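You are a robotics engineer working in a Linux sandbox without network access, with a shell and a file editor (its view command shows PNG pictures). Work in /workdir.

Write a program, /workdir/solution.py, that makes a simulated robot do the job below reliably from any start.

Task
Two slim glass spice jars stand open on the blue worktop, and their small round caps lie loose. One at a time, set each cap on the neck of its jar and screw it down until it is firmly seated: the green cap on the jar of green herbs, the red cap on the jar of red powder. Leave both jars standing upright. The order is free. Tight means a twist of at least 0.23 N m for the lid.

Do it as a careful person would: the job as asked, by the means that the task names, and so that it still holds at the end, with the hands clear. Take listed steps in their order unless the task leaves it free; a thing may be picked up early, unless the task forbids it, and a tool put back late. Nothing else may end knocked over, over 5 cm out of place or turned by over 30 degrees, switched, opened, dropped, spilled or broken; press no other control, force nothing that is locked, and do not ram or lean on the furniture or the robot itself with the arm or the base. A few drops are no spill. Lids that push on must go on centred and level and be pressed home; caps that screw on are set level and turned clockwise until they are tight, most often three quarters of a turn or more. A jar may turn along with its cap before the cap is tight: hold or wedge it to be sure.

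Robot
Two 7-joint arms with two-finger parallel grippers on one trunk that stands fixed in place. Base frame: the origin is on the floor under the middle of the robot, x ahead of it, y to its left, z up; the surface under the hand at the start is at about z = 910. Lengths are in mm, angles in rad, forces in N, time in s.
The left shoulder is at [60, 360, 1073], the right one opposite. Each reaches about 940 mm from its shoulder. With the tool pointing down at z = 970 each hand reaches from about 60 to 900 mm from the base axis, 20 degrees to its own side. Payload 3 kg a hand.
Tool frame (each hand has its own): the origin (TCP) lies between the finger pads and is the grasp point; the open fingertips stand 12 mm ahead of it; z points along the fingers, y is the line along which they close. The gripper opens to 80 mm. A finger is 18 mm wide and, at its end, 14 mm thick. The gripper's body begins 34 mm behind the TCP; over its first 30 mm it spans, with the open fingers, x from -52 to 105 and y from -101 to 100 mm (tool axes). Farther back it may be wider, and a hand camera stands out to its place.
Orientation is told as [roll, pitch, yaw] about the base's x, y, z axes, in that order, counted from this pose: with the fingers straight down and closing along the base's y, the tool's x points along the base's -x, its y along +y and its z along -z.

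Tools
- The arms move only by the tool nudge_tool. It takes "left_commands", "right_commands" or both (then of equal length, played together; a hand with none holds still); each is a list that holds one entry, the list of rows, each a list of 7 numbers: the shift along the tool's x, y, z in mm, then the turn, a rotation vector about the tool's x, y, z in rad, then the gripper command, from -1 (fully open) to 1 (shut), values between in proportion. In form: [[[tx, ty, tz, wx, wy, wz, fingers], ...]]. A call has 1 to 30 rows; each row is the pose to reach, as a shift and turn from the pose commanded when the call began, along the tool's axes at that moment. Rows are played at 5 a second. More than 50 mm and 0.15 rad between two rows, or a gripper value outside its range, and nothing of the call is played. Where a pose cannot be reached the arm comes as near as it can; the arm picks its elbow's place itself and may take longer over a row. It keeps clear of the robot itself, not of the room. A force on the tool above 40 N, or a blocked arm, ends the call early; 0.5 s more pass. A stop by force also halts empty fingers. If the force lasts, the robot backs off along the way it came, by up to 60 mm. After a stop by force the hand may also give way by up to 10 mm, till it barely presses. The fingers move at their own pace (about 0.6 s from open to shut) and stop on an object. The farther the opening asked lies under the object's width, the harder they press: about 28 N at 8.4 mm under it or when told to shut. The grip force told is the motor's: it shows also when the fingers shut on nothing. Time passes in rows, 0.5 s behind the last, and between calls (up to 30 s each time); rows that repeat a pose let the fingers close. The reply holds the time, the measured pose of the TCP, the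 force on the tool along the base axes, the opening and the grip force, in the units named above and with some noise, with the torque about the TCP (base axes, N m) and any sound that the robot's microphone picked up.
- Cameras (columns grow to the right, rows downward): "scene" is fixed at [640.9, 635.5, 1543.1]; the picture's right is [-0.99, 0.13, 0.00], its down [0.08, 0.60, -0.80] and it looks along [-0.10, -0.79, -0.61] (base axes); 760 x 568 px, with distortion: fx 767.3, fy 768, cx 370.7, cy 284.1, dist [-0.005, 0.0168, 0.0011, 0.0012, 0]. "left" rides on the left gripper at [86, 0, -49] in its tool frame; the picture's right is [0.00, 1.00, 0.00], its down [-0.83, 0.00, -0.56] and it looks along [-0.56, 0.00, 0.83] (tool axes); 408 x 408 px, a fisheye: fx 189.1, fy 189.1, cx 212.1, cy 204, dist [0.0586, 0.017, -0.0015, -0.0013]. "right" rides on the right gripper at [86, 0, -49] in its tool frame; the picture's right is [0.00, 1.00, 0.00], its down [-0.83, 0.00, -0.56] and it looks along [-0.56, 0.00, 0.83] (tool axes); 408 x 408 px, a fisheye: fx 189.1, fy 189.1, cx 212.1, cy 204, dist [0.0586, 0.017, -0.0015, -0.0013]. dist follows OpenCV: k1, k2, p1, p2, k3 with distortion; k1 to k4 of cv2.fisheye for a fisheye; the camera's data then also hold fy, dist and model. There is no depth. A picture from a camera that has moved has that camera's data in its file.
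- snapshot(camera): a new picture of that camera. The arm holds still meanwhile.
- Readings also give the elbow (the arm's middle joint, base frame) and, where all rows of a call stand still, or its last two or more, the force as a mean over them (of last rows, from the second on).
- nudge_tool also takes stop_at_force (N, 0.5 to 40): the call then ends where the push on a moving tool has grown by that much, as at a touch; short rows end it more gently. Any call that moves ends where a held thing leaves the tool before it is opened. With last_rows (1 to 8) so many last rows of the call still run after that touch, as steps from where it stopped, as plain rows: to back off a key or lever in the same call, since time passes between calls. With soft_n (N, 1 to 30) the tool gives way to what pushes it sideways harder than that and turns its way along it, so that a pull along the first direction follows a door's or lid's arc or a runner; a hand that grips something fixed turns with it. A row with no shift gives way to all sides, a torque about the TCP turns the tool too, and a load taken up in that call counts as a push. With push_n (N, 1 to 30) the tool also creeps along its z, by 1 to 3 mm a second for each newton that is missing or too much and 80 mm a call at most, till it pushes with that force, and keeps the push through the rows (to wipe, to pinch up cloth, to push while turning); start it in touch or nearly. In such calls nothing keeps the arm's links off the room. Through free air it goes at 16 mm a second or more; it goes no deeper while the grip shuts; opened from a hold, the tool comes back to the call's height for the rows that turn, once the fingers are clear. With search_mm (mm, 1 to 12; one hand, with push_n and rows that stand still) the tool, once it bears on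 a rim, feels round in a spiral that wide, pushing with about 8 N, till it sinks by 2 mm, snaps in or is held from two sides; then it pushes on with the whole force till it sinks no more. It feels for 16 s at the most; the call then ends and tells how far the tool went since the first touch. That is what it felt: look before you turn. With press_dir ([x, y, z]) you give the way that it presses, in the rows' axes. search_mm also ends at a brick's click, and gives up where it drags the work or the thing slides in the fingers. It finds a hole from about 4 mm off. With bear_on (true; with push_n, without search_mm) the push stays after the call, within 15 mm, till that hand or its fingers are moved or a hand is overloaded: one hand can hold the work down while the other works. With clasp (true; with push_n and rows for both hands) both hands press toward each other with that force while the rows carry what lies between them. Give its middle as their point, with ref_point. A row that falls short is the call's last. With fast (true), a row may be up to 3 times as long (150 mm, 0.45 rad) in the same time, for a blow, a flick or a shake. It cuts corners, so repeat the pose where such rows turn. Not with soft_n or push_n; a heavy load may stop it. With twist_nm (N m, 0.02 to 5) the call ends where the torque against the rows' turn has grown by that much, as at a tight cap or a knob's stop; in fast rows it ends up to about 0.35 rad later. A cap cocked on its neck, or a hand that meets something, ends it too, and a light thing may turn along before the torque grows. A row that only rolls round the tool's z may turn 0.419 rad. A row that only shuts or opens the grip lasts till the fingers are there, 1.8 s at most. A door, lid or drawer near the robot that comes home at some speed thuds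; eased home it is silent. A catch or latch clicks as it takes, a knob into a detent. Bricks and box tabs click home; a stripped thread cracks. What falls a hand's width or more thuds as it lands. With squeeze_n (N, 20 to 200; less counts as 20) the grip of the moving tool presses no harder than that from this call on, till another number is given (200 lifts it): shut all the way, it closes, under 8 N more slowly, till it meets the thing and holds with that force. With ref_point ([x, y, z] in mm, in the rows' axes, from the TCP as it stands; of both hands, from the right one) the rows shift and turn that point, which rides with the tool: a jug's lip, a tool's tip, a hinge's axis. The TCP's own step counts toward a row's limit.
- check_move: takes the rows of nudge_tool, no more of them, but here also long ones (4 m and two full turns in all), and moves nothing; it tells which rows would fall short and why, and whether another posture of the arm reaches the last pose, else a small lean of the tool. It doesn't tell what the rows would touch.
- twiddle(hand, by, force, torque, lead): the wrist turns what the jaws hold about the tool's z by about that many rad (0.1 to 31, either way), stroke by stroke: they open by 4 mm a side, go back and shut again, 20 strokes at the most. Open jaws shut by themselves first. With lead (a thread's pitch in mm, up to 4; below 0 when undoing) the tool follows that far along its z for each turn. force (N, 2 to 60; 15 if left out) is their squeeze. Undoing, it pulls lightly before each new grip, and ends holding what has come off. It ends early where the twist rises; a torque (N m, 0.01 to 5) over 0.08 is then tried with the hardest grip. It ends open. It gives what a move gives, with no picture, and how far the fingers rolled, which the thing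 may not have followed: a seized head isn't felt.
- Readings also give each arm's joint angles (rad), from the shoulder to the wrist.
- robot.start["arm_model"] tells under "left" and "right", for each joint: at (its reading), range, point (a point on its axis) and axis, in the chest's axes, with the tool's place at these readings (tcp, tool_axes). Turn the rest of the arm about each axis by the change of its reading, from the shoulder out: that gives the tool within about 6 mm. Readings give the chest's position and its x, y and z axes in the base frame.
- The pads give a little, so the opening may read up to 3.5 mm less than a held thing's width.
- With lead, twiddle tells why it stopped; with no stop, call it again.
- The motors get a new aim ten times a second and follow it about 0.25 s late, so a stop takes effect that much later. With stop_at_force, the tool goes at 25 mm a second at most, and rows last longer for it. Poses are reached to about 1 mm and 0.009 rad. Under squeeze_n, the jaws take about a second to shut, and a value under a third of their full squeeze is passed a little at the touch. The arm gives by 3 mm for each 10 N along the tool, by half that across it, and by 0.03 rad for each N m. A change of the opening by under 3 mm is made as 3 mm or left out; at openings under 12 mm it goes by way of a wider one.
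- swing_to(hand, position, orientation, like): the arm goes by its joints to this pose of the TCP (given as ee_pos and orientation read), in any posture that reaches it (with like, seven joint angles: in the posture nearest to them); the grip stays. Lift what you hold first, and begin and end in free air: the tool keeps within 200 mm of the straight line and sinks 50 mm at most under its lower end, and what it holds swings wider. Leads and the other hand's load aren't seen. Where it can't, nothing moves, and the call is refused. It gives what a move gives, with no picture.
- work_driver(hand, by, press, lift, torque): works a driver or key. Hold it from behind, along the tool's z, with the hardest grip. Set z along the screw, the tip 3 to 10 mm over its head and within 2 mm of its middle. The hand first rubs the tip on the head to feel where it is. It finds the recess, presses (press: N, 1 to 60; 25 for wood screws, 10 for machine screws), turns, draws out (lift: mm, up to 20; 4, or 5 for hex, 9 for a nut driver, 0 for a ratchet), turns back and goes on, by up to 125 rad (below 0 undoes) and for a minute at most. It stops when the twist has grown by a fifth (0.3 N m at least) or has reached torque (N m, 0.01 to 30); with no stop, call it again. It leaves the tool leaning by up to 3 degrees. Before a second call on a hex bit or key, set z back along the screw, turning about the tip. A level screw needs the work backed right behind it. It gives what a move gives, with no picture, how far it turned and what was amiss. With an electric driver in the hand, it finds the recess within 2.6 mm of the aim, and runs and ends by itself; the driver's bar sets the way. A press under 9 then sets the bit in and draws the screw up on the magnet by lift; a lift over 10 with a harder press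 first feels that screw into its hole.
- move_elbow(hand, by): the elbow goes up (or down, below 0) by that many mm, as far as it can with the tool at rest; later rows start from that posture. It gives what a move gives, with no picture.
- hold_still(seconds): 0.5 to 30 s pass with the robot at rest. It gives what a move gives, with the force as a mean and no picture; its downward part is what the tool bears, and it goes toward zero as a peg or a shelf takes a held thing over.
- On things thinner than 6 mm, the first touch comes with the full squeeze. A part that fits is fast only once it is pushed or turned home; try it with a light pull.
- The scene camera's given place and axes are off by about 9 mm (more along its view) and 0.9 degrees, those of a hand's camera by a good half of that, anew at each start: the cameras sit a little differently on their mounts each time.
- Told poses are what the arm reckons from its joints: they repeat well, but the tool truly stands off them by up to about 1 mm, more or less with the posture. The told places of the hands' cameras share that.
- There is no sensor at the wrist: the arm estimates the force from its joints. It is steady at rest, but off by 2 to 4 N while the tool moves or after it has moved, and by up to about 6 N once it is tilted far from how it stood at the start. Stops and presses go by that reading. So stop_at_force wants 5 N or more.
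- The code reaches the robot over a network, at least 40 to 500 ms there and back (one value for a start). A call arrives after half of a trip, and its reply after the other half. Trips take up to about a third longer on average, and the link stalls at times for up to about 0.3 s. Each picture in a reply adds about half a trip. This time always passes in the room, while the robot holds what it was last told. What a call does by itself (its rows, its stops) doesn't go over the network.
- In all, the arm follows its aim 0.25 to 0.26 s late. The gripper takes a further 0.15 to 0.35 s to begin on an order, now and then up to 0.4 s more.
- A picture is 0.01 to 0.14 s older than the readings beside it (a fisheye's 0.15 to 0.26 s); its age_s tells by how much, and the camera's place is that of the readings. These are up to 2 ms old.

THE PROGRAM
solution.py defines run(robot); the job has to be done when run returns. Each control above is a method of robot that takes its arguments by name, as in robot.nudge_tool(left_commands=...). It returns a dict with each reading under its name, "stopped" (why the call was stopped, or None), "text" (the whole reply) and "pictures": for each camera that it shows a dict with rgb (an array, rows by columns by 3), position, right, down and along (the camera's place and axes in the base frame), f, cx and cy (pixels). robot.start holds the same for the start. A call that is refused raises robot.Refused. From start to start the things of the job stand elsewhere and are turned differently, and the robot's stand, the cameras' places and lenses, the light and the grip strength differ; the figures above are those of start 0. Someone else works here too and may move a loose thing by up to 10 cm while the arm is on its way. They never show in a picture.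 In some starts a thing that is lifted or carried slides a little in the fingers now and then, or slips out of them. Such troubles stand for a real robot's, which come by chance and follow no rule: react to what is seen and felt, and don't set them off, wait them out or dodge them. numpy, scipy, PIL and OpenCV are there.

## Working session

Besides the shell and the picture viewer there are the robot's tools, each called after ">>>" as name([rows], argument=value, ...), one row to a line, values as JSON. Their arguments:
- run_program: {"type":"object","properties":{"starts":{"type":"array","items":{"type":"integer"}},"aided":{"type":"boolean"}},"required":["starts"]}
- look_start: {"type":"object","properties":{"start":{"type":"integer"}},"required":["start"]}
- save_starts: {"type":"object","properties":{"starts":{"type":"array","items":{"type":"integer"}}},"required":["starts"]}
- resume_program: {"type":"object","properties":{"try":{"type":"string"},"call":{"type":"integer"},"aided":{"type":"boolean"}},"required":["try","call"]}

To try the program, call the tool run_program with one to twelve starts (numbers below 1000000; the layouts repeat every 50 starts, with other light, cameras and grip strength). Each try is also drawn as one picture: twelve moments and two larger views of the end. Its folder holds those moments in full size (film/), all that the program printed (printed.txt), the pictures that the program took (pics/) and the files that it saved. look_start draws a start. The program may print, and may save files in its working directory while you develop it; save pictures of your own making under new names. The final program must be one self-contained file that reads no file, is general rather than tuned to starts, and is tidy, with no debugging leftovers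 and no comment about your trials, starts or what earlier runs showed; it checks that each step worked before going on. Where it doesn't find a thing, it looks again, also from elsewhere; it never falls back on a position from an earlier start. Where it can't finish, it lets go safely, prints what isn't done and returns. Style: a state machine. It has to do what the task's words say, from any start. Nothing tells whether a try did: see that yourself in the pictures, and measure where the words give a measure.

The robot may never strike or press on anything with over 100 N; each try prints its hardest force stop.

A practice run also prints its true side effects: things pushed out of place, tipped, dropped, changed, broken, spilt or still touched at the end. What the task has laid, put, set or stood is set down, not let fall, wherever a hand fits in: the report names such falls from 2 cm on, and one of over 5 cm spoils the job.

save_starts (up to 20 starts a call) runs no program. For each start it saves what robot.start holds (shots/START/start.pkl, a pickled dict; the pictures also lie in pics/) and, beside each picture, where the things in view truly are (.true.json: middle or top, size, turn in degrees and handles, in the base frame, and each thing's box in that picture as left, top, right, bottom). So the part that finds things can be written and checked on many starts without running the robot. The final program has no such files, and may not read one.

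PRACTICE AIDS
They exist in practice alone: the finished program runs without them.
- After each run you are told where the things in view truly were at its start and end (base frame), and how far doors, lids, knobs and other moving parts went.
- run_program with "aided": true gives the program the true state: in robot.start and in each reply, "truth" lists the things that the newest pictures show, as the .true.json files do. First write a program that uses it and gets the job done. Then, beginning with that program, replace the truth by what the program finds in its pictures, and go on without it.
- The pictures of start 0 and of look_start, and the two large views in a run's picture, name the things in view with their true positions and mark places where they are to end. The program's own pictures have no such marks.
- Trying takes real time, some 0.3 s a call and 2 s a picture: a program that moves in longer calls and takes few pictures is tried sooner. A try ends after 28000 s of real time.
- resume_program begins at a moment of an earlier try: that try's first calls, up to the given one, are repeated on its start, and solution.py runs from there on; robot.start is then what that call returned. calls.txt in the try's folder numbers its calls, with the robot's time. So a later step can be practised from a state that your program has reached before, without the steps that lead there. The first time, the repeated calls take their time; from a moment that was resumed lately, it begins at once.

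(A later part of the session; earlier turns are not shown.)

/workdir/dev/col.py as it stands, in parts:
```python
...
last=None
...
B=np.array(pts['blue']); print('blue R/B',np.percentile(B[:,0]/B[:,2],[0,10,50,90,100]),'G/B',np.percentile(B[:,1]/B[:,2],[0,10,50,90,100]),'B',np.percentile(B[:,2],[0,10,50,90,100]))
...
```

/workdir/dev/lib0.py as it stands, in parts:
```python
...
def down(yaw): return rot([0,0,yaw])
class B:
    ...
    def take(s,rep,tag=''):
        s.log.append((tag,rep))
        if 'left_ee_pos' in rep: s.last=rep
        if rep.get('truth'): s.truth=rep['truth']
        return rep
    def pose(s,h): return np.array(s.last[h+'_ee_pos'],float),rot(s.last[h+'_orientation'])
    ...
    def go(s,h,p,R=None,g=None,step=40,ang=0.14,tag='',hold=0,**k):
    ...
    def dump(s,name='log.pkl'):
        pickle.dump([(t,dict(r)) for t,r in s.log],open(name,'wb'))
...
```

```bash
cd /workdir; cat dev/show.py dev/col.py dev/list.py; ls shots/1 shots/1/pics; cat shots/1/pics/*left*.true.json; cat runs/010_start1/printed.txt | head -100
```

```text
import pickle,cv2,numpy as np,sys
L=pickle.load(open(sys.argv[1]+'/log.pkl','rb'))
ims=[]
for t,r in L:
    for c,p in r.get('pictures',{}).items():
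        im=p['rgb'][:,:,::-1]
        im=cv2.resize(im,(408,408),interpolation=cv2.INTER_AREA).copy()
        cv2.putText(im,f'{len(ims)} {t} {c}',(3,16),0,.55,(0,255,255),2)
        ims.append(im)
a=int(sys.argv[2]) if len(sys.argv)>2 else 0; b=int(sys.argv[3]) if len(sys.argv)>3 else 20
print(len(ims)); ims=ims[a:b]
while len(ims)%5: ims.append(ims[0]*0)
cv2.imwrite('/workdir/dev/z.png',np.vstack([np.hstack(ims[i:i+5]) for i in range(0,len(ims),5)]))
import pickle,json,glob,os,numpy as np,cv2,sys
sys.path.insert(0,'dev')
from lib0 import *
L=pickle.load(open('runs/010_start1/log.pkl','rb'))
last=None
for t,r in L:
    if 'left_ee_pos' in r: last=r
    for h,p in r.get('pictures',{}).items():
        R=rot(last[h+'_orientation']); print(t,h,(R.T@(p['position']-np.array(last[h+'_ee_pos']))).round(1),end=' | ')
print()
def proj(p,X):
    d=X-p['position']; x,y,z=d@p['right'],d@p['down'],d@p['along']; r=np.hypot(x,y); th=np.arctan2(r,z); k=p['dist']
    s=th*(1+k[0]*th**2+k[1]*th**4+k[2]*th**6+k[3]*th**8)/r
    return np.stack([p['cx']+p['f']*x*s,p['cy']+p['fy']*y*s],-1)
tiles=[];pts={'blue':[],'red':[],'green':[]}
for i in range(40):
    s=pickle.load(open(f'shots/{i}/start.pkl','rb'))
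    th={}
    for f in glob.glob(f'shots/{i}/pics/*.true.json'):
        for t in json.load(open(f))['things']:
            if t['name'] in('lid','spice jar'): th[tuple(t['centre'])]=t
    row=[]
    for h in('left','right'):
        p=s['pictures'][h]
        for c in sorted(th,key=lambda c:(c[2],c[1])):
            u=proj(p,np.array(c)); row.append(cv2.resize(cv2.getRectSubPix(p['rgb'],(56,56),(float(u[0]),float(u[1]))),(84,84),interpolation=cv2.INTER_CUBIC))
        c=np.mean([c for c in th if c[2]<930],0); g=np.stack(np.meshgrid(np.arange(-30,200,10),np.arange(-150,100,10),[-9]),-1).reshape(-1,3)+c
        u=proj(p,g).round().astype(int).clip(0,407); pts['blue'].append(np.median(p['rgb'][u[:,1],u[:,0]],0))
    tiles.append(np.hstack(row))
B=np.array(pts['blue']); print('blue R/B',np.percentile(B[:,0]/B[:,2],[0,10,50,90,100]),'G/B',np.percentile(B[:,1]/B[:,2],[0,10,50,90,100]),'B',np.percentile(B[:,2],[0,10,50,90,100]))
tiles+= [tiles[0]*0]*2
cv2.imwrite('dev/z.png',np.hstack([np.vstack(tiles[k:k+14]) for k in(0,14,28)])[:,:,::-1])
import pickle,json,glob,os,numpy as np
for i in sorted(int(d) for d in os.listdir('shots')):
    s=pickle.load(open(f'shots/{i}/start.pkl','rb'))
    th={}
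    for f in glob.glob(f'shots/{i}/pics/*.true.json'):
        for t in json.load(open(f))['things']:
            th[(t['name'],tuple(t['centre']))]=t
    j=[(k[1],t['size'][0],t['size'][2],t['tilt']) for k,t in th.items() if k[0]=='spice jar']
    l=[(k[1],t['size'][0],t['size'][2],t['tilt']) for k,t in th.items() if k[0]=='lid']
    o=[(k[0],k[1]) for k,t in th.items() if k[0] not in('lid','spice jar') and 'size' in t]
    print(i,'J',j,'\n   L',l,'\n   O',o,'\n   ',s['left_ee_pos'],s['right_ee_pos'],s['left_orientation'],s['right_orientation'],s['pictures']['scene']['position'],s['chest position'])
shots/1:
pics
start.pkl

shots/1/pics:
000_left.json
000_left.png
000_left.true.json
000_right.json
000_right.png
000_right.true.json
000_scene.json
000_scene.png
000_scene.true.json
{"time_s": 0.0, "things": [{"name": "spice jar", "centre": [561.0, 24.0, 960.0], "size": [43.0, 43.0, 100.0], "yaw": 161.0, "tilt": 0, "foot_top_z": [910.0, 1010.0], "box": [53, 108, 118, 157]}, {"name": "spice jar", "centre": [669.0, -95.0, 960.0], "size": [43.0, 43.0, 100.0], "yaw": 107.0, "tilt": 0, "foot_top_z": [910.0, 1010.0], "box": [29, 175, 77, 225]}, {"name": "lid", "centre": [468.0, 20.0, 919.0], "size": [39.0, 39.0, 18.0], "yaw": -90.0, "tilt": 0, "foot_top_z": [910.0, 928.0], "box": [70, 45, 110, 84]}, {"name": "lid", "centre": [468.0, -180.0, 919.0], "size": [39.0, 39.0, 18.0], "yaw": -90.0, "tilt": 0, "foot_top_z": [910.0, 928.0], "box": [-10, 73, 22, 113]}, {"name": "cooker oven dial", "centre": [448.0, 342.0, 857.0], "handles": [[448.0, 342.0, 857.0]], "moves": "turns", "axis": [1.0, 0.0, 0.0], "pivot": [462.0, 342.0, 857.0], "now": 0.0, "shut_open": [0.0, 260.0], "box": [286, 35, 313, 57]}, {"name": "cooker-side drawer", "centre": [606.0, 80.0, 771.0], "handles": [[383.0, 80.0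, 792.0]], "moves": "slides", "axis": [-1.0, 0.0, 0.0], "now": 0.0, "shut_open": [0.0, 380.0]}, {"name": "cooker front right knob", "centre": [448.0, 473.0, 857.0], "handles": [[448.0, 473.0, 857.0]], "moves": "turns", "axis": [-1.0, 0.0, 0.0], "pivot": [462.0, 473.0, 857.0], "now": 180.0, "shut_open": [180.0, 0.0], "box": [347, 49, 375, 74]}]}atcap t 5.0 [466.7, 21.0, 927.5] F [-0.5, -0.2, 0.7] Tz 0.09 0.14 w 80.0 [('spi', [561.0, 24.0, 960.0], 161.0, 0)]  []
grip t 6.7 [466.9, 21.2, 927.6] F [0.1, 0.1, 0.8] Tz 0.05 0.15 w 37.8 [('spi', [561.0, 24.0, 960.0], 161.0, 0)]  []
swing t 13.4 [539.8, -36.1, 1106.5] [0.021, 1.471, -1.897] F [-5.9, -0.2, 1.2] T [0.04, 0.19, -0.53] w 80.0 0.0 q7 0.705 None []
hold t 18.8 [559.8, 20.2, 966.6] [-0.03, 1.47, -1.951] F [-3.8, -0.7, 0.0] T [0.19, 0.07, -0.31] w 42.2 41.2 q7 0.382 None ["right joints allow a turn about the tool's z of: [1.745, -4.014]"]
[0.23, 0.321, 0.257, 2.264, 2.246, 1.019, 0.382]
above(0, 0) t 22.3 [560.7, 25.4, 1033.5] F [0.5, 1.4, 0.8] Tz -0.08 -0.47 w 37.8 [('spi', [561.0, 24.0, 960.0], 161.0, 0), ('lid', [562.0, 24.0, 1025.0], -115.0, 0)]  []
 touch t 24.9 [560.3, 25.6, 1016.1] F [0.6, -0.2, 0.8] Tz 0.2 -0.44 w 37.8 [('spi', [561.0, 24.0, 960.0], 161.0, 0), ('lid', [561.0, 24.0, 1008.0], -115.0, 0)] the force on the tool changed by as much []
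above(1.5, 0) t 28.0 [561.9, 25.2, 1033.0] F [0.4, 0.8, 1.5] Tz -0.03 -0.44 w 37.8 [('spi', [561.0, 24.0, 960.0], 161.0, 0), ('lid', [563.0, 24.0, 1025.0], -115.0, 0)]  []
 touch t 29.7 [562.5, 25.2, 1027.6] F [-0.3, -0.2, 1.8] Tz 0.02 -0.43 w 37.8 [('spi', [561.0, 24.0, 960.0], 161.0, 0), ('lid', [563.0, 24.0, 1019.0], -115.0, 0)] the force on the tool changed by as much []
 search t 34.0 [560.3, 25.4, 1015.9] F [-0.6, -0.7, 2.0] Tz 0.02 -0.22 w 37.8 [('spi', [561.0, 24.0, 960.0], 161.0, 0), ('lid', [561.0, 24.0, 1008.0], -115.0, 0)] it sank and bears again, or is held from ['the left tool went since the first touch: [-2.0, 0.4, -11.4]']
above(0, 2.2) t 37.2 [560.5, 27.6, 1032.8] F [-0.5, -1.3, 0.9] Tz 0.08 -0.38 w 37.8 [('spi', [561.0, 24.0, 960.0], 161.0, 0), ('lid', [561.0, 26.0, 1024.0], -115.0, 0)]  []
 touch t 38.8 [560.9, 27.3, 1027.3] F [-0.1, 0.2, 1.3] Tz 0.05 -0.32 w 37.8 [('spi', [561.0, 24.0, 960.0], 161.0, 0), ('lid', [561.0, 26.0, 1019.0], -115.0, 0)] the force on the tool changed by as much []
 search t 43.9 [560.1, 24.7, 1016.0] F [-1.1, 0.2, 2.0] Tz 0.12 -0.47 w 37.8 [('spi', [561.0, 23.0, 960.0], 161.0, 0), ('lid', [561.0, 23.0, 1008.0], -115.0, 0)] it sank and bears again, or is held from ['the left tool went since the first touch: [-0.9, -2.7, -11.3]']
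above(-2.5, 0) t 47.1 [558.0, 25.6, 1033.7] F [0.3, -0.1, 0.4] Tz -0.01 -0.35 w 37.8 [('spi', [561.0, 23.0, 960.0], 161.0, 0), ('lid', [559.0, 24.0, 1025.0], -115.0, 0)]  []
 touch t 48.6 [558.3, 25.0, 1027.6] F [-0.1, -0.3, 2.2] Tz 0.11 -0.39 w 37.8 [('spi', [561.0, 23.0, 960.0], 161.0, 0), ('lid', [559.0, 24.0, 1019.0], -115.0, 0)] the force on the tool changed by as much []
 search t 53.3 [560.0, 24.4, 1016.1] F [0.1, 0.2, 1.6] Tz 0.07 -0.18 w 37.8 [('spi', [561.0, 23.0, 960.0], 161.0, 0), ('lid', [561.0, 23.0, 1008.0], -115.0, 0)] it sank and bears again, or is held from ['the left tool went since the first touch: [1.8, -0.8, -11.3]']
above(0, -3) t 56.4 [561.1, 23.0, 1033.8] F [-1.0, 0.1, 0.0] Tz 0.07 -0.32 w 37.8 [('spi', [561.0, 23.0, 960.0], 161.0, 0), ('lid', [562.0, 22.0, 1025.0], -115.0, 0)]  []
 touch t 57.8 [560.9, 23.1, 1027.7] F [0.4, 0.2, 1.5] Tz -0.03 -0.31 w 37.8 [('spi', [561.0, 23.0, 960.0], 161.0, 0), ('lid', [562.0, 22.0, 1019.0], -115.0, 0)] the force on the tool changed by as much []
 search t 64.2 [560.7, 25.8, 1016.1] F [0.0, -1.0, 2.8] Tz 0.01 -0.53 w 37.8 [('spi', [561.0, 24.0, 960.0], 160.0, 0), ('lid', [561.0, 24.0, 1008.0], -115.0, 1)] it sank and bears again, or is held from ['the left tool went since the first touch: [-0.2, 2.6, -11.4]']
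above(2.5, 2.5) t 67.4 [563.6, 28.2, 1033.2] F [-0.6, 0.2, 0.5] Tz 0.01 -0.54 w 37.8 [('spi', [561.0, 24.0, 960.0], 160.0, 0), ('lid', [564.0, 27.0, 1025.0], -115.0, 0)]  []
 touch t 69.0 [563.0, 27.3, 1027.8] F [-0.7, 0.9, 1.0] Tz 0.12 -0.36 w 37.8 [('spi', [561.0, 24.0, 960.0], 160.0, 0), ('lid', [564.0, 26.0, 1019.0], -115.0, 0)] the force on the tool changed by as much []
 search t 74.6 [560.6, 25.5, 1016.0] F [-0.4, -0.1, 2.1] Tz -0.08 -0.56 w 37.8 [('spi', [561.0, 24.0, 960.0], 161.0, 0), ('lid', [561.0, 24.0, 1008.0], -115.0, 0)] it sank and bears again, or is held from ['the left tool went since the first touch: [-2.6, -1.7, -11.5]']
stroke t 78.4 [562.3, 24.9, 1015.2] F [-0.6, 1.7, 3.7] Tz -0.08 -0.33 w 37.8 [('spi', [561.0, 24.0, 960.0], 160.0, 0), ('lid', [561.0, 24.0, 1007.0], 159.0, 0)]  []
 unload t 79.8 [562.2, 25.0, 1015.2] F [-0.1, 1.1, 0.2] Tz -0.1 -0.32 w 37.8 [('spi', [561.0, 24.0, 960.0], 161.0, 0), ('lid', [561.0, 24.0, 1007.0], 159.0, 0)]  []
 open t 80.9 [562.2, 25.0, 1015.2] F [-0.4, 1.1, -0.1] Tz -0.12 -0.31 w 56.0 [('spi', [561.0, 24.0, 960.0], 161.0, 0), ('lid', [561.0, 24.0, 1007.0], 159.0, 0)]  []
 back t 83.9 [560.2, 25.7, 1014.6] F [0.7, -0.6, -0.7] Tz -0.02 -0.34 w 56.0 [('spi', [561.0, 24.0, 960.0], 161.0, 0), ('lid', [561.0, 24.0, 1007.0], 159.0, 0)]  []
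 shut t 85.6 [560.3, 25.7, 1014.5] F [0.4, 0.0, -1.2] Tz -0.09 -0.33 w 38.1 [('spi', [561.0, 24.0, 960.0], 161.0, 0), ('lid', [561.0, 24.0, 1007.0], 159.0, 0)]  []
stroke t 89.2 [562.7, 24.9, 1013.6] F [-2.0, 1.6, 4.7] Tz 0.16 -0.32 w 38.1 [('spi', [561.0, 24.0, 960.0], 160.0, 0), ('lid', [561.0, 24.0, 1006.0], 73.0, 0)]  []
 unload t 90.6 [562.7, 25.0, 1013.6] F [-1.3, 1.3, 2.5] Tz 0.13 -0.28 w 38.1 [('spi', [561.0, 24.0, 960.0], 161.0, 0), ('lid', [561.0, 24.0, 1006.0], 73.0, 0)]  []
 open t 91.8 [562.3, 25.0, 1012.6] F [-0.6, 1.0, 0.2] Tz 0.14 -0.3 w 56.0 [('spi', [561.0, 24.0, 960.0], 161.0, 0), ('lid', [561.0, 24.0, 1006.0], 73.0, 0)]  []
 back t 94.8 [560.1, 25.4, 1012.5] F [-0.5, -0.5, 0.0] Tz 0.05 -0.3 w 56.0 [('spi', [561.0, 24.0, 960.0], 161.0, 0), ('lid', [561.0, 24.0, 1006.0], 73.0, 0)]  []
 shut t 96.5 [560.5, 25.7, 1012.9] F [-0.4, -0.6, -0.1] Tz 0.05 -0.26 w 38.4 [('spi', [561.0, 24.0, 960.0], 161.0, 0), ('lid', [561.0, 24.0, 1006.0], 73.0, 0)]  []
stroke t 100.0 [562.9, 24.7, 1012.1] F [-2.8, 1.7, 4.0] Tz 0.26 -0.56 w 38.4 [('spi', [561.0, 24.0, 960.0], 160.0, 0), ('lid', [561.0, 24.0, 1005.0], -12.0, 0)]  []
 unload t 101.4 [562.8, 24.7, 1012.1] F [-2.0, 0.5, 2.3] Tz 0.27 -0.55 w 38.4 [('spi', [561.0, 24.0, 960.0], 160.0, 0), ('lid', [561.0, 24.0, 1005.0], -12.0, 0)]  []
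 open t 102.4 [562.8, 24.7, 1011.1] F [-0.8, 0.5, 0.2] Tz 0.1 -0.29 w 56.3 [('spi', [561.0, 24.0, 960.0], 161.0, 0), ('lid', [561.0, 24.0, 1005.0], -12.0, 0)]  []
 back t 105.3 [561.1, 25.1, 1011.9] F [-0.1, 1.0, 1.0] Tz -0.09 -0.41 w 56.3 [('spi', [561.0, 24.0, 960.0], 161.0, 0), ('lid', [561.0, 24.0, 1005.0], -12.0, 0)]  []
 shut t 107.2 [560.3, 25.4, 1012.0] F [0.5, 0.3, 1.0] Tz -0.06 -0.38 w 37.8 [('spi', [561.0, 24.0, 960.0], 161.0, 0), ('lid', [561.0, 24.0, 1005.0], -12.0, 0)]  []
stroke t 108.9 [561.3, 25.5, 1011.6] F [0.8, -1.4, 1.6] Tz 0.01 -0.32 w 37.8 [('spi', [562.0, 24.0, 960.0], 159.0, 0), ('lid', [562.0, 24.0, 1005.0], -27.0, 0)] the torque grew by the amount asked; the []
stopped in row 4 (left hand): the torque grew by the amount asked; the commanded pose is now the measured one
```

```bash
cd /workdir; python dev/show.py runs/010_start1 0 20; python dev/list.py | cut -c1-260 | grep -v "^    \[" | head -130
```

```text
19
0 J [((798.0, 105.0, 960.0), 43.0, 100.0, 0), ((765.0, 32.0, 960.0), 43.0, 100.0, 0)] 
   L [((570.0, -41.0, 919.0), 39.0, 18.0, 0), ((570.0, 159.0, 919.0), 39.0, 18.0, 0)] 
   O [('red canister lid', (1000.0, -361.0, 1065.0)), ('red canister', (1000.0, -361.0, 990.0))] 
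1 J [((561.0, 24.0, 960.0), 43.0, 100.0, 0), ((669.0, -95.0, 960.0), 43.0, 100.0, 0)] 
   L [((468.0, 20.0, 919.0), 39.0, 18.0, 0), ((468.0, -180.0, 919.0), 39.0, 18.0, 0)] 
   O [] 
2 J [((703.0, -282.0, 960.0), 43.0, 100.0, 0), ((855.0, -414.0, 960.0), 43.0, 100.0, 0)] 
   L [((620.0, -106.0, 919.0), 39.0, 18.0, 0), ((620.0, -306.0, 919.0), 39.0, 18.0, 0)] 
   O [] 
3 J [((547.0, -54.0, 960.0), 43.0, 100.0, 0), ((490.0, -267.0, 960.0), 43.0, 100.0, 0)] 
   L [((467.0, -180.0, 919.0), 39.0, 18.0, 0), ((467.0, 20.0, 919.0), 39.0, 18.0, 0)] 
   O [('batter bowl', (377.0, -711.0, 978.0))] 
4 J [((711.0, 227.0, 960.0), 43.0, 100.0, 0), ((769.0, -58.0, 960.0), 43.0, 100.0, 0)] 
   L [((570.0, -60.0, 919.0), 39.0, 18.0, 0), ((570.0, 140.0, 919.0), 39.0, 18.0, 0)] 
   O [] 
5 J [((728.0, 166.0, 960.0), 43.0, 100.0, 0), ((766.0, 71.0, 960.0), 43.0, 100.0, 0)] 
   L [((570.0, -11.0, 919.0), 39.0, 18.0, 0), ((570.0, 189.0, 919.0), 39.0, 18.0, 0)] 
   O [] 
6 J [((498.0, -143.0, 960.0), 43.0, 100.0, 0), ((482.0, -311.0, 960.0), 43.0, 100.0, 0)] 
   L [((570.0, 100.0, 919.0), 39.0, 18.0, 0), ((570.0, -100.0, 919.0), 39.0, 18.0, 0)] 
   O [] 
7 J [((642.0, -27.0, 960.0), 43.0, 100.0, 0), ((728.0, -175.0, 960.0), 43.0, 100.0, 0)] 
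   L [((520.0, 138.0, 919.0), 39.0, 18.0, 0), ((520.0, -62.0, 919.0), 39.0, 18.0, 0)] 
   O [] 
8 J [((481.0, -261.0, 960.0), 43.0, 100.0, 0), ((699.0, -411.0, 960.0), 43.0, 100.0, 0)] 
   L [((570.0, -59.0, 919.0), 39.0, 18.0, 0), ((570.0, -259.0, 919.0), 39.0, 18.0, 0)] 
   O [('batter bowl', (427.0, -710.0, 978.0)), ('baking sheet', (101.0, -699.0, 915.0))] 
9 J [((754.0, -1.0, 960.0), 43.0, 100.0, 0), ((687.0, -29.0, 960.0), 43.0, 100.0, 0)] 
   L [((520.0, -67.0, 919.0), 39.0, 18.0, 0), ((520.0, 133.0, 919.0), 39.0, 18.0, 0)] 
   O [] 
10 J [((761.0, -133.0, 960.0), 43.0, 100.0, 0), ((760.0, -237.0, 960.0), 43.0, 100.0, 0)] 
   L [((635.0, 20.0, 919.0), 39.0, 18.0, 0), ((635.0, -180.0, 919.0), 39.0, 18.0, 0)] 
   O [('batter bowl', (427.0, -710.0, 978.0))] 
11 J [((798.0, 11.0, 960.0), 43.0, 100.0, 0), ((617.0, -240.0, 960.0), 43.0, 100.0, 0)] 
   L [((520.0, 157.0, 919.0), 39.0, 18.0, 0), ((520.0, -43.0, 919.0), 39.0, 18.0, 0)] 
   O [('red canister lid', (950.0, -363.0, 1065.0)), ('red canister', (950.0, -363.0, 990.0))] 
12 J [((895.0, -245.0, 960.0), 43.0, 100.0, 0), ((639.0, -345.0, 960.0), 43.0, 100.0, 0)] 
   L [((661.0, -30.0, 919.0), 39.0, 18.0, 0), ((661.0, -230.0, 919.0), 39.0, 18.0, 0)] 
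   O [] 
13 J [((623.0, -105.0, 960.0), 43.0, 100.0, 0), ((686.0, -216.0, 960.0), 43.0, 100.0, 0)] 
   L [((620.0, -243.0, 919.0), 39.0, 18.0, 0), ((620.0, -43.0, 919.0), 39.0, 18.0, 0)] 
   O [('batter bowl', (477.0, -710.0, 978.0))] 
14 J [((751.0, -265.0, 960.0), 43.0, 100.0, 0), ((696.0, -518.0, 960.0), 43.0, 100.0, 0)] 
   L [((570.0, -29.0, 919.0), 39.0, 18.0, 0), ((570.0, -229.0, 919.0), 39.0, 18.0, 0)] 
   O [('batter bowl', (427.0, -711.0, 978.0))] 
15 J [((504.0, -297.0, 960.0), 43.0, 100.0, 0), ((660.0, -346.0, 960.0), 43.0, 100.0, 0)] 
   L [((516.0, -30.0, 919.0), 39.0, 18.0, 0), ((516.0, -230.0, 919.0), 39.0, 18.0, 0)] 
   O [('batter bowl', (427.0, -760.0, 978.0))] 
16 J [((423.0, -77.0, 960.0), 43.0, 100.0, 0), ((519.0, -159.0, 960.0), 43.0, 100.0, 0)] 
   L [((520.0, 115.0, 919.0), 39.0, 18.0, 0), ((520.0, -85.0, 919.0), 39.0, 18.0, 0)] 
   O [] 
17 J [((748.0, 134.0, 960.0), 43.0, 100.0, 0), ((764.0, 11.0, 960.0), 43.0, 100.0, 0)] 
   L [((620.0, 197.0, 919.0), 39.0, 18.0, 0), ((620.0, -3.0, 919.0), 39.0, 18.0, 0)] 
   O [] 
18 J [((725.0, -141.0, 960.0), 43.0, 100.0, 0), ((662.0, -326.0, 960.0), 43.0, 100.0, 0)] 
   L [((561.0, -230.0, 919.0), 39.0, 18.0, 0), ((561.0, -30.0, 919.0), 39.0, 18.0, 0)] 
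   O [] 
19 J [((658.0, 3.0, 960.0), 43.0, 100.0, 0), ((723.0, -264.0, 960.0), 43.0, 100.0, 0)] 
   L [((442.0, 20.0, 919.0), 39.0, 18.0, 0), ((442.0, -180.0, 919.0), 39.0, 18.0, 0)] 
   O [('red canister lid', (872.0, -500.0, 1065.0)), ('red canister', (872.0, -500.0, 990.0))] 
20 J [((642.0, 151.0, 960.0), 43.0, 100.0, 0), ((631.0, -38.0, 960.0), 43.0, 100.0, 0)] 
   L [((520.0, -19.0, 919.0), 39.0, 18.0, 0), ((520.0, 181.0, 919.0), 39.0, 18.0, 0)] 
   O [('red canister lid', (950.0, -339.0, 1065.0)), ('red canister', (950.0, -339.0, 990.0))] 
21 J [((701.0, -95.0, 960.0), 43.0, 100.0, 0), ((696.0, -225.0, 960.0), 43.0, 100.0, 0)] 
   L [((527.0, 20.0, 919.0), 39.0, 18.0, 0), ((527.0, -180.0, 919.0), 39.0, 18.0, 0)] 
   O [('red canister lid', (957.0, -500.0, 1065.0))] 
22 J [((615.0, -27.0, 960.0), 43.0, 100.0, 0), ((584.0, -318.0, 960.0), 43.0, 100.0, 0)] 
   L [((520.0, 91.0, 919.0), 39.0, 18.0, 0), ((520.0, -109.0, 919.0), 39.0, 18.0, 0)] 
   O [] 
23 J [((561.0, -84.0, 960.0), 43.0, 100.0, 0), ((777.0, -262.0, 960.0), 43.0, 100.0, 0)] 
   L [((601.0, 20.0, 919.0), 39.0, 18.0, 0), ((601.0, -180.0, 919.0), 39.0, 18.0, 0)] 
   O [] 
24 J [((673.0, -15.0, 960.0), 43.0, 100.0, 0), ((470.0, -257.0, 960.0), 43.0, 100.0, 0)] 
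   L [((570.0, 80.0, 919.0), 39.0, 18.0, 0), ((570.0, -120.0, 919.0), 39.0, 18.0, 0)] 
   O [('batter bowl', (427.0, -760.0, 978.0))] 
25 J [((740.0, -133.0, 960.0), 43.0, 100.0, 0), ((425.0, -178.0, 960.0), 43.0, 100.0, 0)] 
   L [((521.0, 20.0, 919.0), 39.0, 18.0, 0), ((521.0, -180.0, 919.0), 39.0, 18.0, 0)] 
   O [] 
26 J [((634.0, 42.0, 960.0), 43.0, 100.0, 0), ((602.0, -223.0, 960.0), 43.0, 100.0, 0)] 
   L [((520.0, -233.0, 919.0), 39.0, 18.0, 0), ((520.0, -33.0, 919.0), 39.0, 18.0, 0)] 
   O [('batter bowl', (377.0, -711.0, 978.0))] 
27 J [((483.0, -185.0, 960.0), 43.0, 100.0, 0), ((602.0, -328.0, 960.0), 43.0, 100.0, 0)] 
   L [((409.0, 20.0, 919.0), 39.0, 18.0, 0), ((409.0, -180.0, 919.0), 39.0, 18.0, 0)] 
   O [('batter bowl', (377.0, -710.0, 978.0))] 
28 J [((726.0, -36.0, 960.0), 43.0, 100.0, 0), ((765.0, -177.0, 960.0), 43.0, 100.0, 0)] 
   L [((620.0, 163.0, 919.0), 39.0, 18.0, 0), ((620.0, -37.0, 919.0), 39.0, 18.0, 0)] 
   O [('red canister lid', (1050.0, -357.0, 1065.0))] 
29 J [((720.0, -97.0, 960.0), 43.0, 100.0, 0), ((663.0, -291.0, 960.0), 43.0, 100.0, 0)] 
   L [((466.0, -30.0, 919.0), 39.0, 18.0, 0), ((466.0, -230.0, 919.0), 39.0, 18.0, 0)] 
   O [('batter bowl', (427.0, -760.0, 978.0)), ('red canister lid', (896.0, -550.0, 1065.0))] 
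30 J [((551.0, -11.0, 960.0), 43.0, 100.0, 0), ((788.0, -115.0, 960.0), 43.0, 100.0, 0)] 
   L [((620.0, 69.0, 919.0), 39.0, 18.0, 0), ((620.0, -131.0, 919.0), 39.0, 18.0, 0)] 
   O [] 
31 J [((777.0, 3.0, 960.0), 43.0, 100.0, 0), ((809.0, -84.0, 960.0), 43.0, 100.0, 0)] 
   L [((570.0, 74.0, 919.0), 39.0, 18.0, 0), ((570.0, -126.0, 919.0), 39.0, 18.0, 0)] 
   O [] 
32 J [((761.0, -48.0, 960.0), 43.0, 100.0, 0), ((726.0, -286.0, 960.0), 43.0, 100.0, 0)] 
   L [((612.0, -230.0, 919.0), 39.0, 18.0, 0), ((612.0, -30.0, 919.0), 39.0, 18.0, 0)] 
   O [] 
33 J [((662.0, -193.0, 960.0), 43.0, 100.0, 0), ((527.0, -251.0, 960.0), 43.0, 100.0, 0)] 
   L [((573.0, 20.0, 919.0), 39.0, 18.0, 0), ((573.0, -180.0, 919.0), 39.0, 18.0, 0)] 
   O [('batter bowl', (477.0, -710.0, 978.0))] 
34 J [((426.0, -209.0, 960.0), 43.0, 100.0, 0), ((721.0, -238.0, 960.0), 43.0, 100.0, 0)] 
   L [((520.0, -19.0, 919.0), 39.0, 18.0, 0), ((520.0, -219.0, 919.0), 39.0, 18.0, 0)] 
   O [('batter bowl', (377.0, -710.0, 978.0))] 
35 J [((720.0, -72.0, 960.0), 43.0, 100.0, 0), ((551.0, -290.0, 960.0), 43.0, 100.0, 0)] 
   L [((465.0, -180.0, 919.0), 39.0, 18.0, 0), ((465.0, 20.0, 919.0), 39.0, 18.0, 0)] 
   O [] 
36 J [((575.0, -106.0, 960.0), 43.0, 100.0, 0), ((477.0, -256.0, 960.0), 43.0, 100.0, 0)] 
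   L [((570.0, -14.0, 919.0), 39.0, 18.0, 0), ((570.0, -214.0, 919.0), 39.0, 18.0, 0)] 
   O [('batter bowl', (427.0, -710.0, 978.0))] 
37 J [((728.0, 194.0, 960.0), 43.0, 100.0, 0), ((772.0, 43.0, 960.0), 43.0, 100.0, 0)] 
   L [((620.0, 208.0, 919.0), 39.0, 18.0, 0), ((620.0, 8.0, 919.0), 39.0, 18.0, 0)] 
   O [] 
38 J [((728.0, 69.0, 960.0), 43.0, 100.0, 0), ((696.0, -135.0, 960.0), 43.0, 100.0, 0)] 
   L [((520.0, 144.0, 919.0), 39.0, 18.0, 0), ((520.0, -56.0, 919.0), 39.0, 18.0, 0)] 
   O [('red canister lid', (950.0, -376.0, 1065.0))] 
39 J [((702.0, -64.0, 960.0), 43.0, 100.0, 0), ((575.0, -148.0, 960.0), 43.0, 100.0, 0)] 
   L [((520.0, 198.0, 919.0), 39.0, 18.0, 0), ((520.0, -2.0, 919.0), 39.0, 18.0, 0)] 
   O [('red canister lid', (950.0, -322.0, 1065.0))] 
```

View /workdir/dev/z.png

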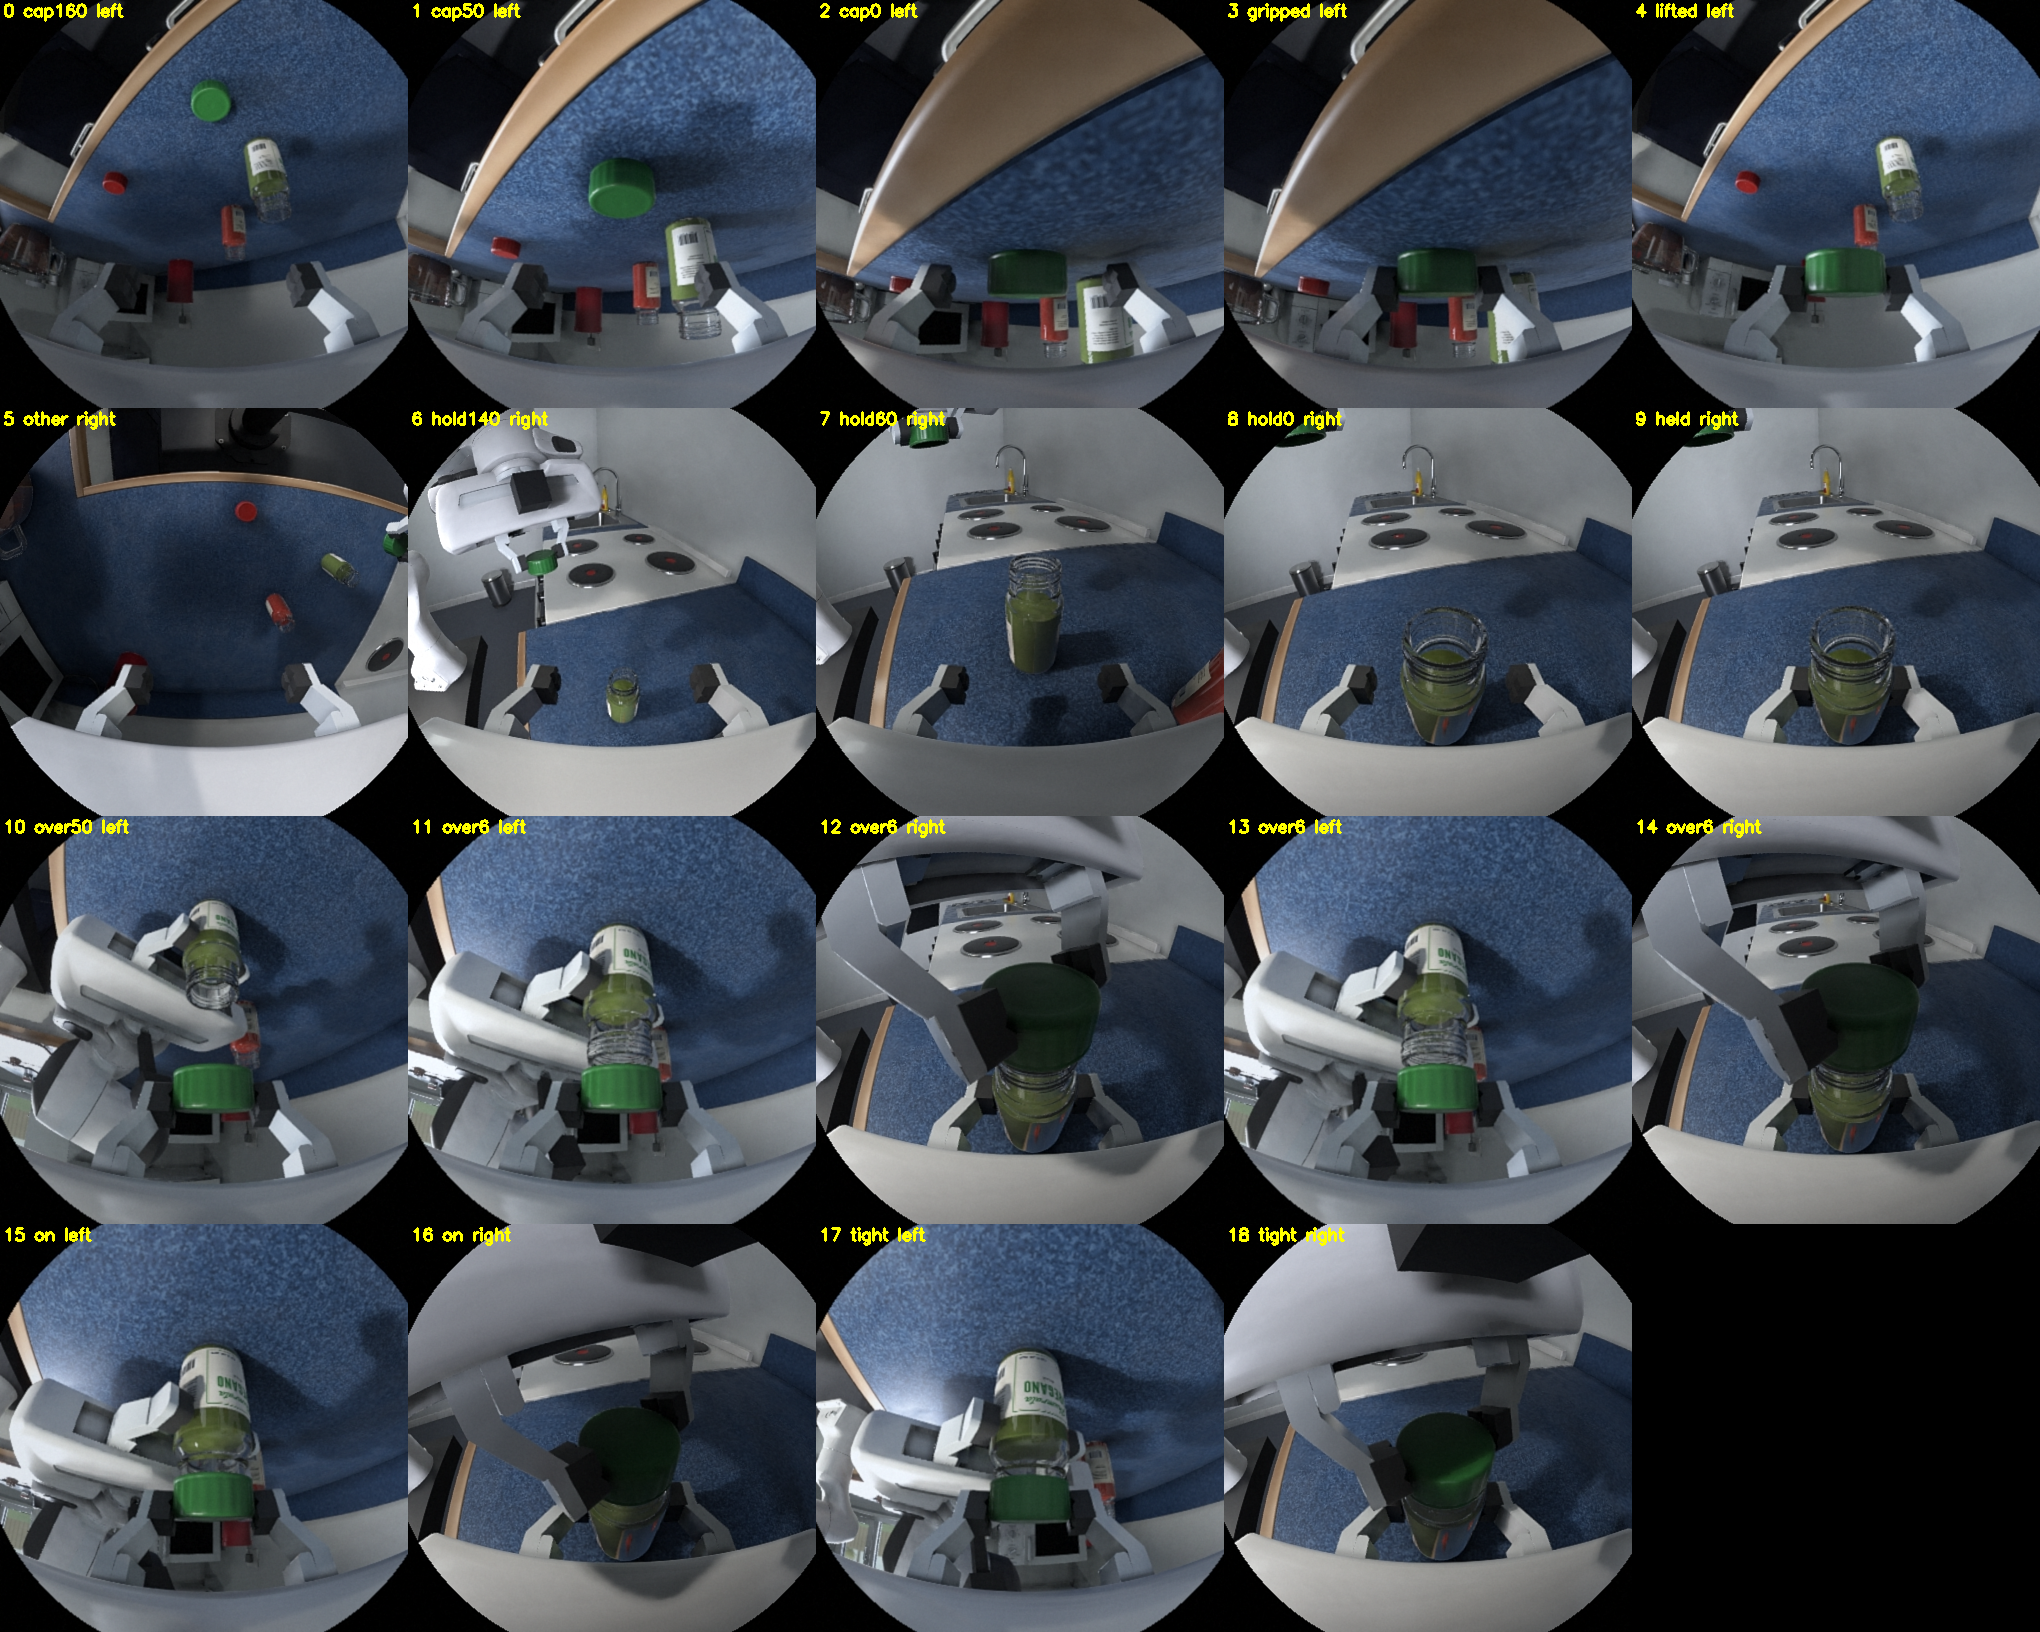

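```bash
cd /workdir; cat > dev/e7.py <<'E'
def run(robot):
    b=B(robot); D=np.radians; b.take(robot.start,'start')
    def go2(t):
        rows={}
        for h,(p,R) in t.items():
            p0,Rc=b.pose(h); rows[h]=(Rc.T@(np.array(p,float)-p0),Ro.from_matrix(Rc.T@R).as_rotvec())
        n=max(1,max(int(np.ceil(max(np.linalg.norm(d)/45,np.linalg.norm(w)/.14))) for d,w in rows.values()))
        b.take(robot.nudge_tool(**{h+'_commands':[[[*map(float,d*i/n),*map(float,w*i/n),-1.] for i in range(1,n+1)]] for h,(d,w) in rows.items()}))
    try:
        park={'left':([330,430,1200],down(0)),'right':([330,-430,1200],down(0))}
        go2(park)
        for h,y in (('left',40),('right',-120)):
            s=1 if h=='left' else -1
            for yaw in (-90,0,90):
                b.go(h,[540,y,1150],down(D(yaw*s))); b.take(robot.hold_still(seconds=.5)); b.take(robot.snapshot(camera=h),'tour')
                print(h,b.last[h+'_ee_pos'],b.last[h+'_joint angles'],b.last['stopped'])
            b.go(h,[540,y,1070],down(D(0))); b.take(robot.snapshot(camera=h),'low')
            b.go(h,*park[h])
    finally:
        b.dump()
E
cat dev/lib0.py dev/e7.py > solution.py; python dev/col.py | head -3
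```

```text
cap160 left [ 84.1   0.2 -47.4] | cap50 left [ 84.2   0.9 -47.7] | cap0 left [ 84.3   0.4 -47.7] | gripped left [ 84.4   0.4 -47.6] | lifted left [ 84.6   0.4 -47.8] | other right [ 87.    0.  -48.6] | hold140 right [ 85.   -0.6 -49.3] | hold60 right [ 84.8   0.2 -49. ] | hold0 right [ 85.4  -0.7 -49. ] | held right [ 85.4  -0.7 -48.9] | over50 left [ 84.7   1.3 -47.8] | over6 left [ 84.9   1.5 -47.6] | over6 right [ 85.3  -0.7 -49.1] | over6 left [ 84.7   1.5 -47.9] | over6 right [ 85.4  -0.6 -48.9] | on left [ 85.1   1.4 -48.1] | on right [ 85.4  -0.6 -49.2] | tight left [ 85.4   1.5 -48.3] | tight right [ 85.2  -0.8 -49.2] | 
blue R/B [0.483 0.511 0.563 0.617 0.716] G/B [0.674 0.691 0.717 0.764 0.806] B [ 47.   56.   76.  100.3 160. ]
```

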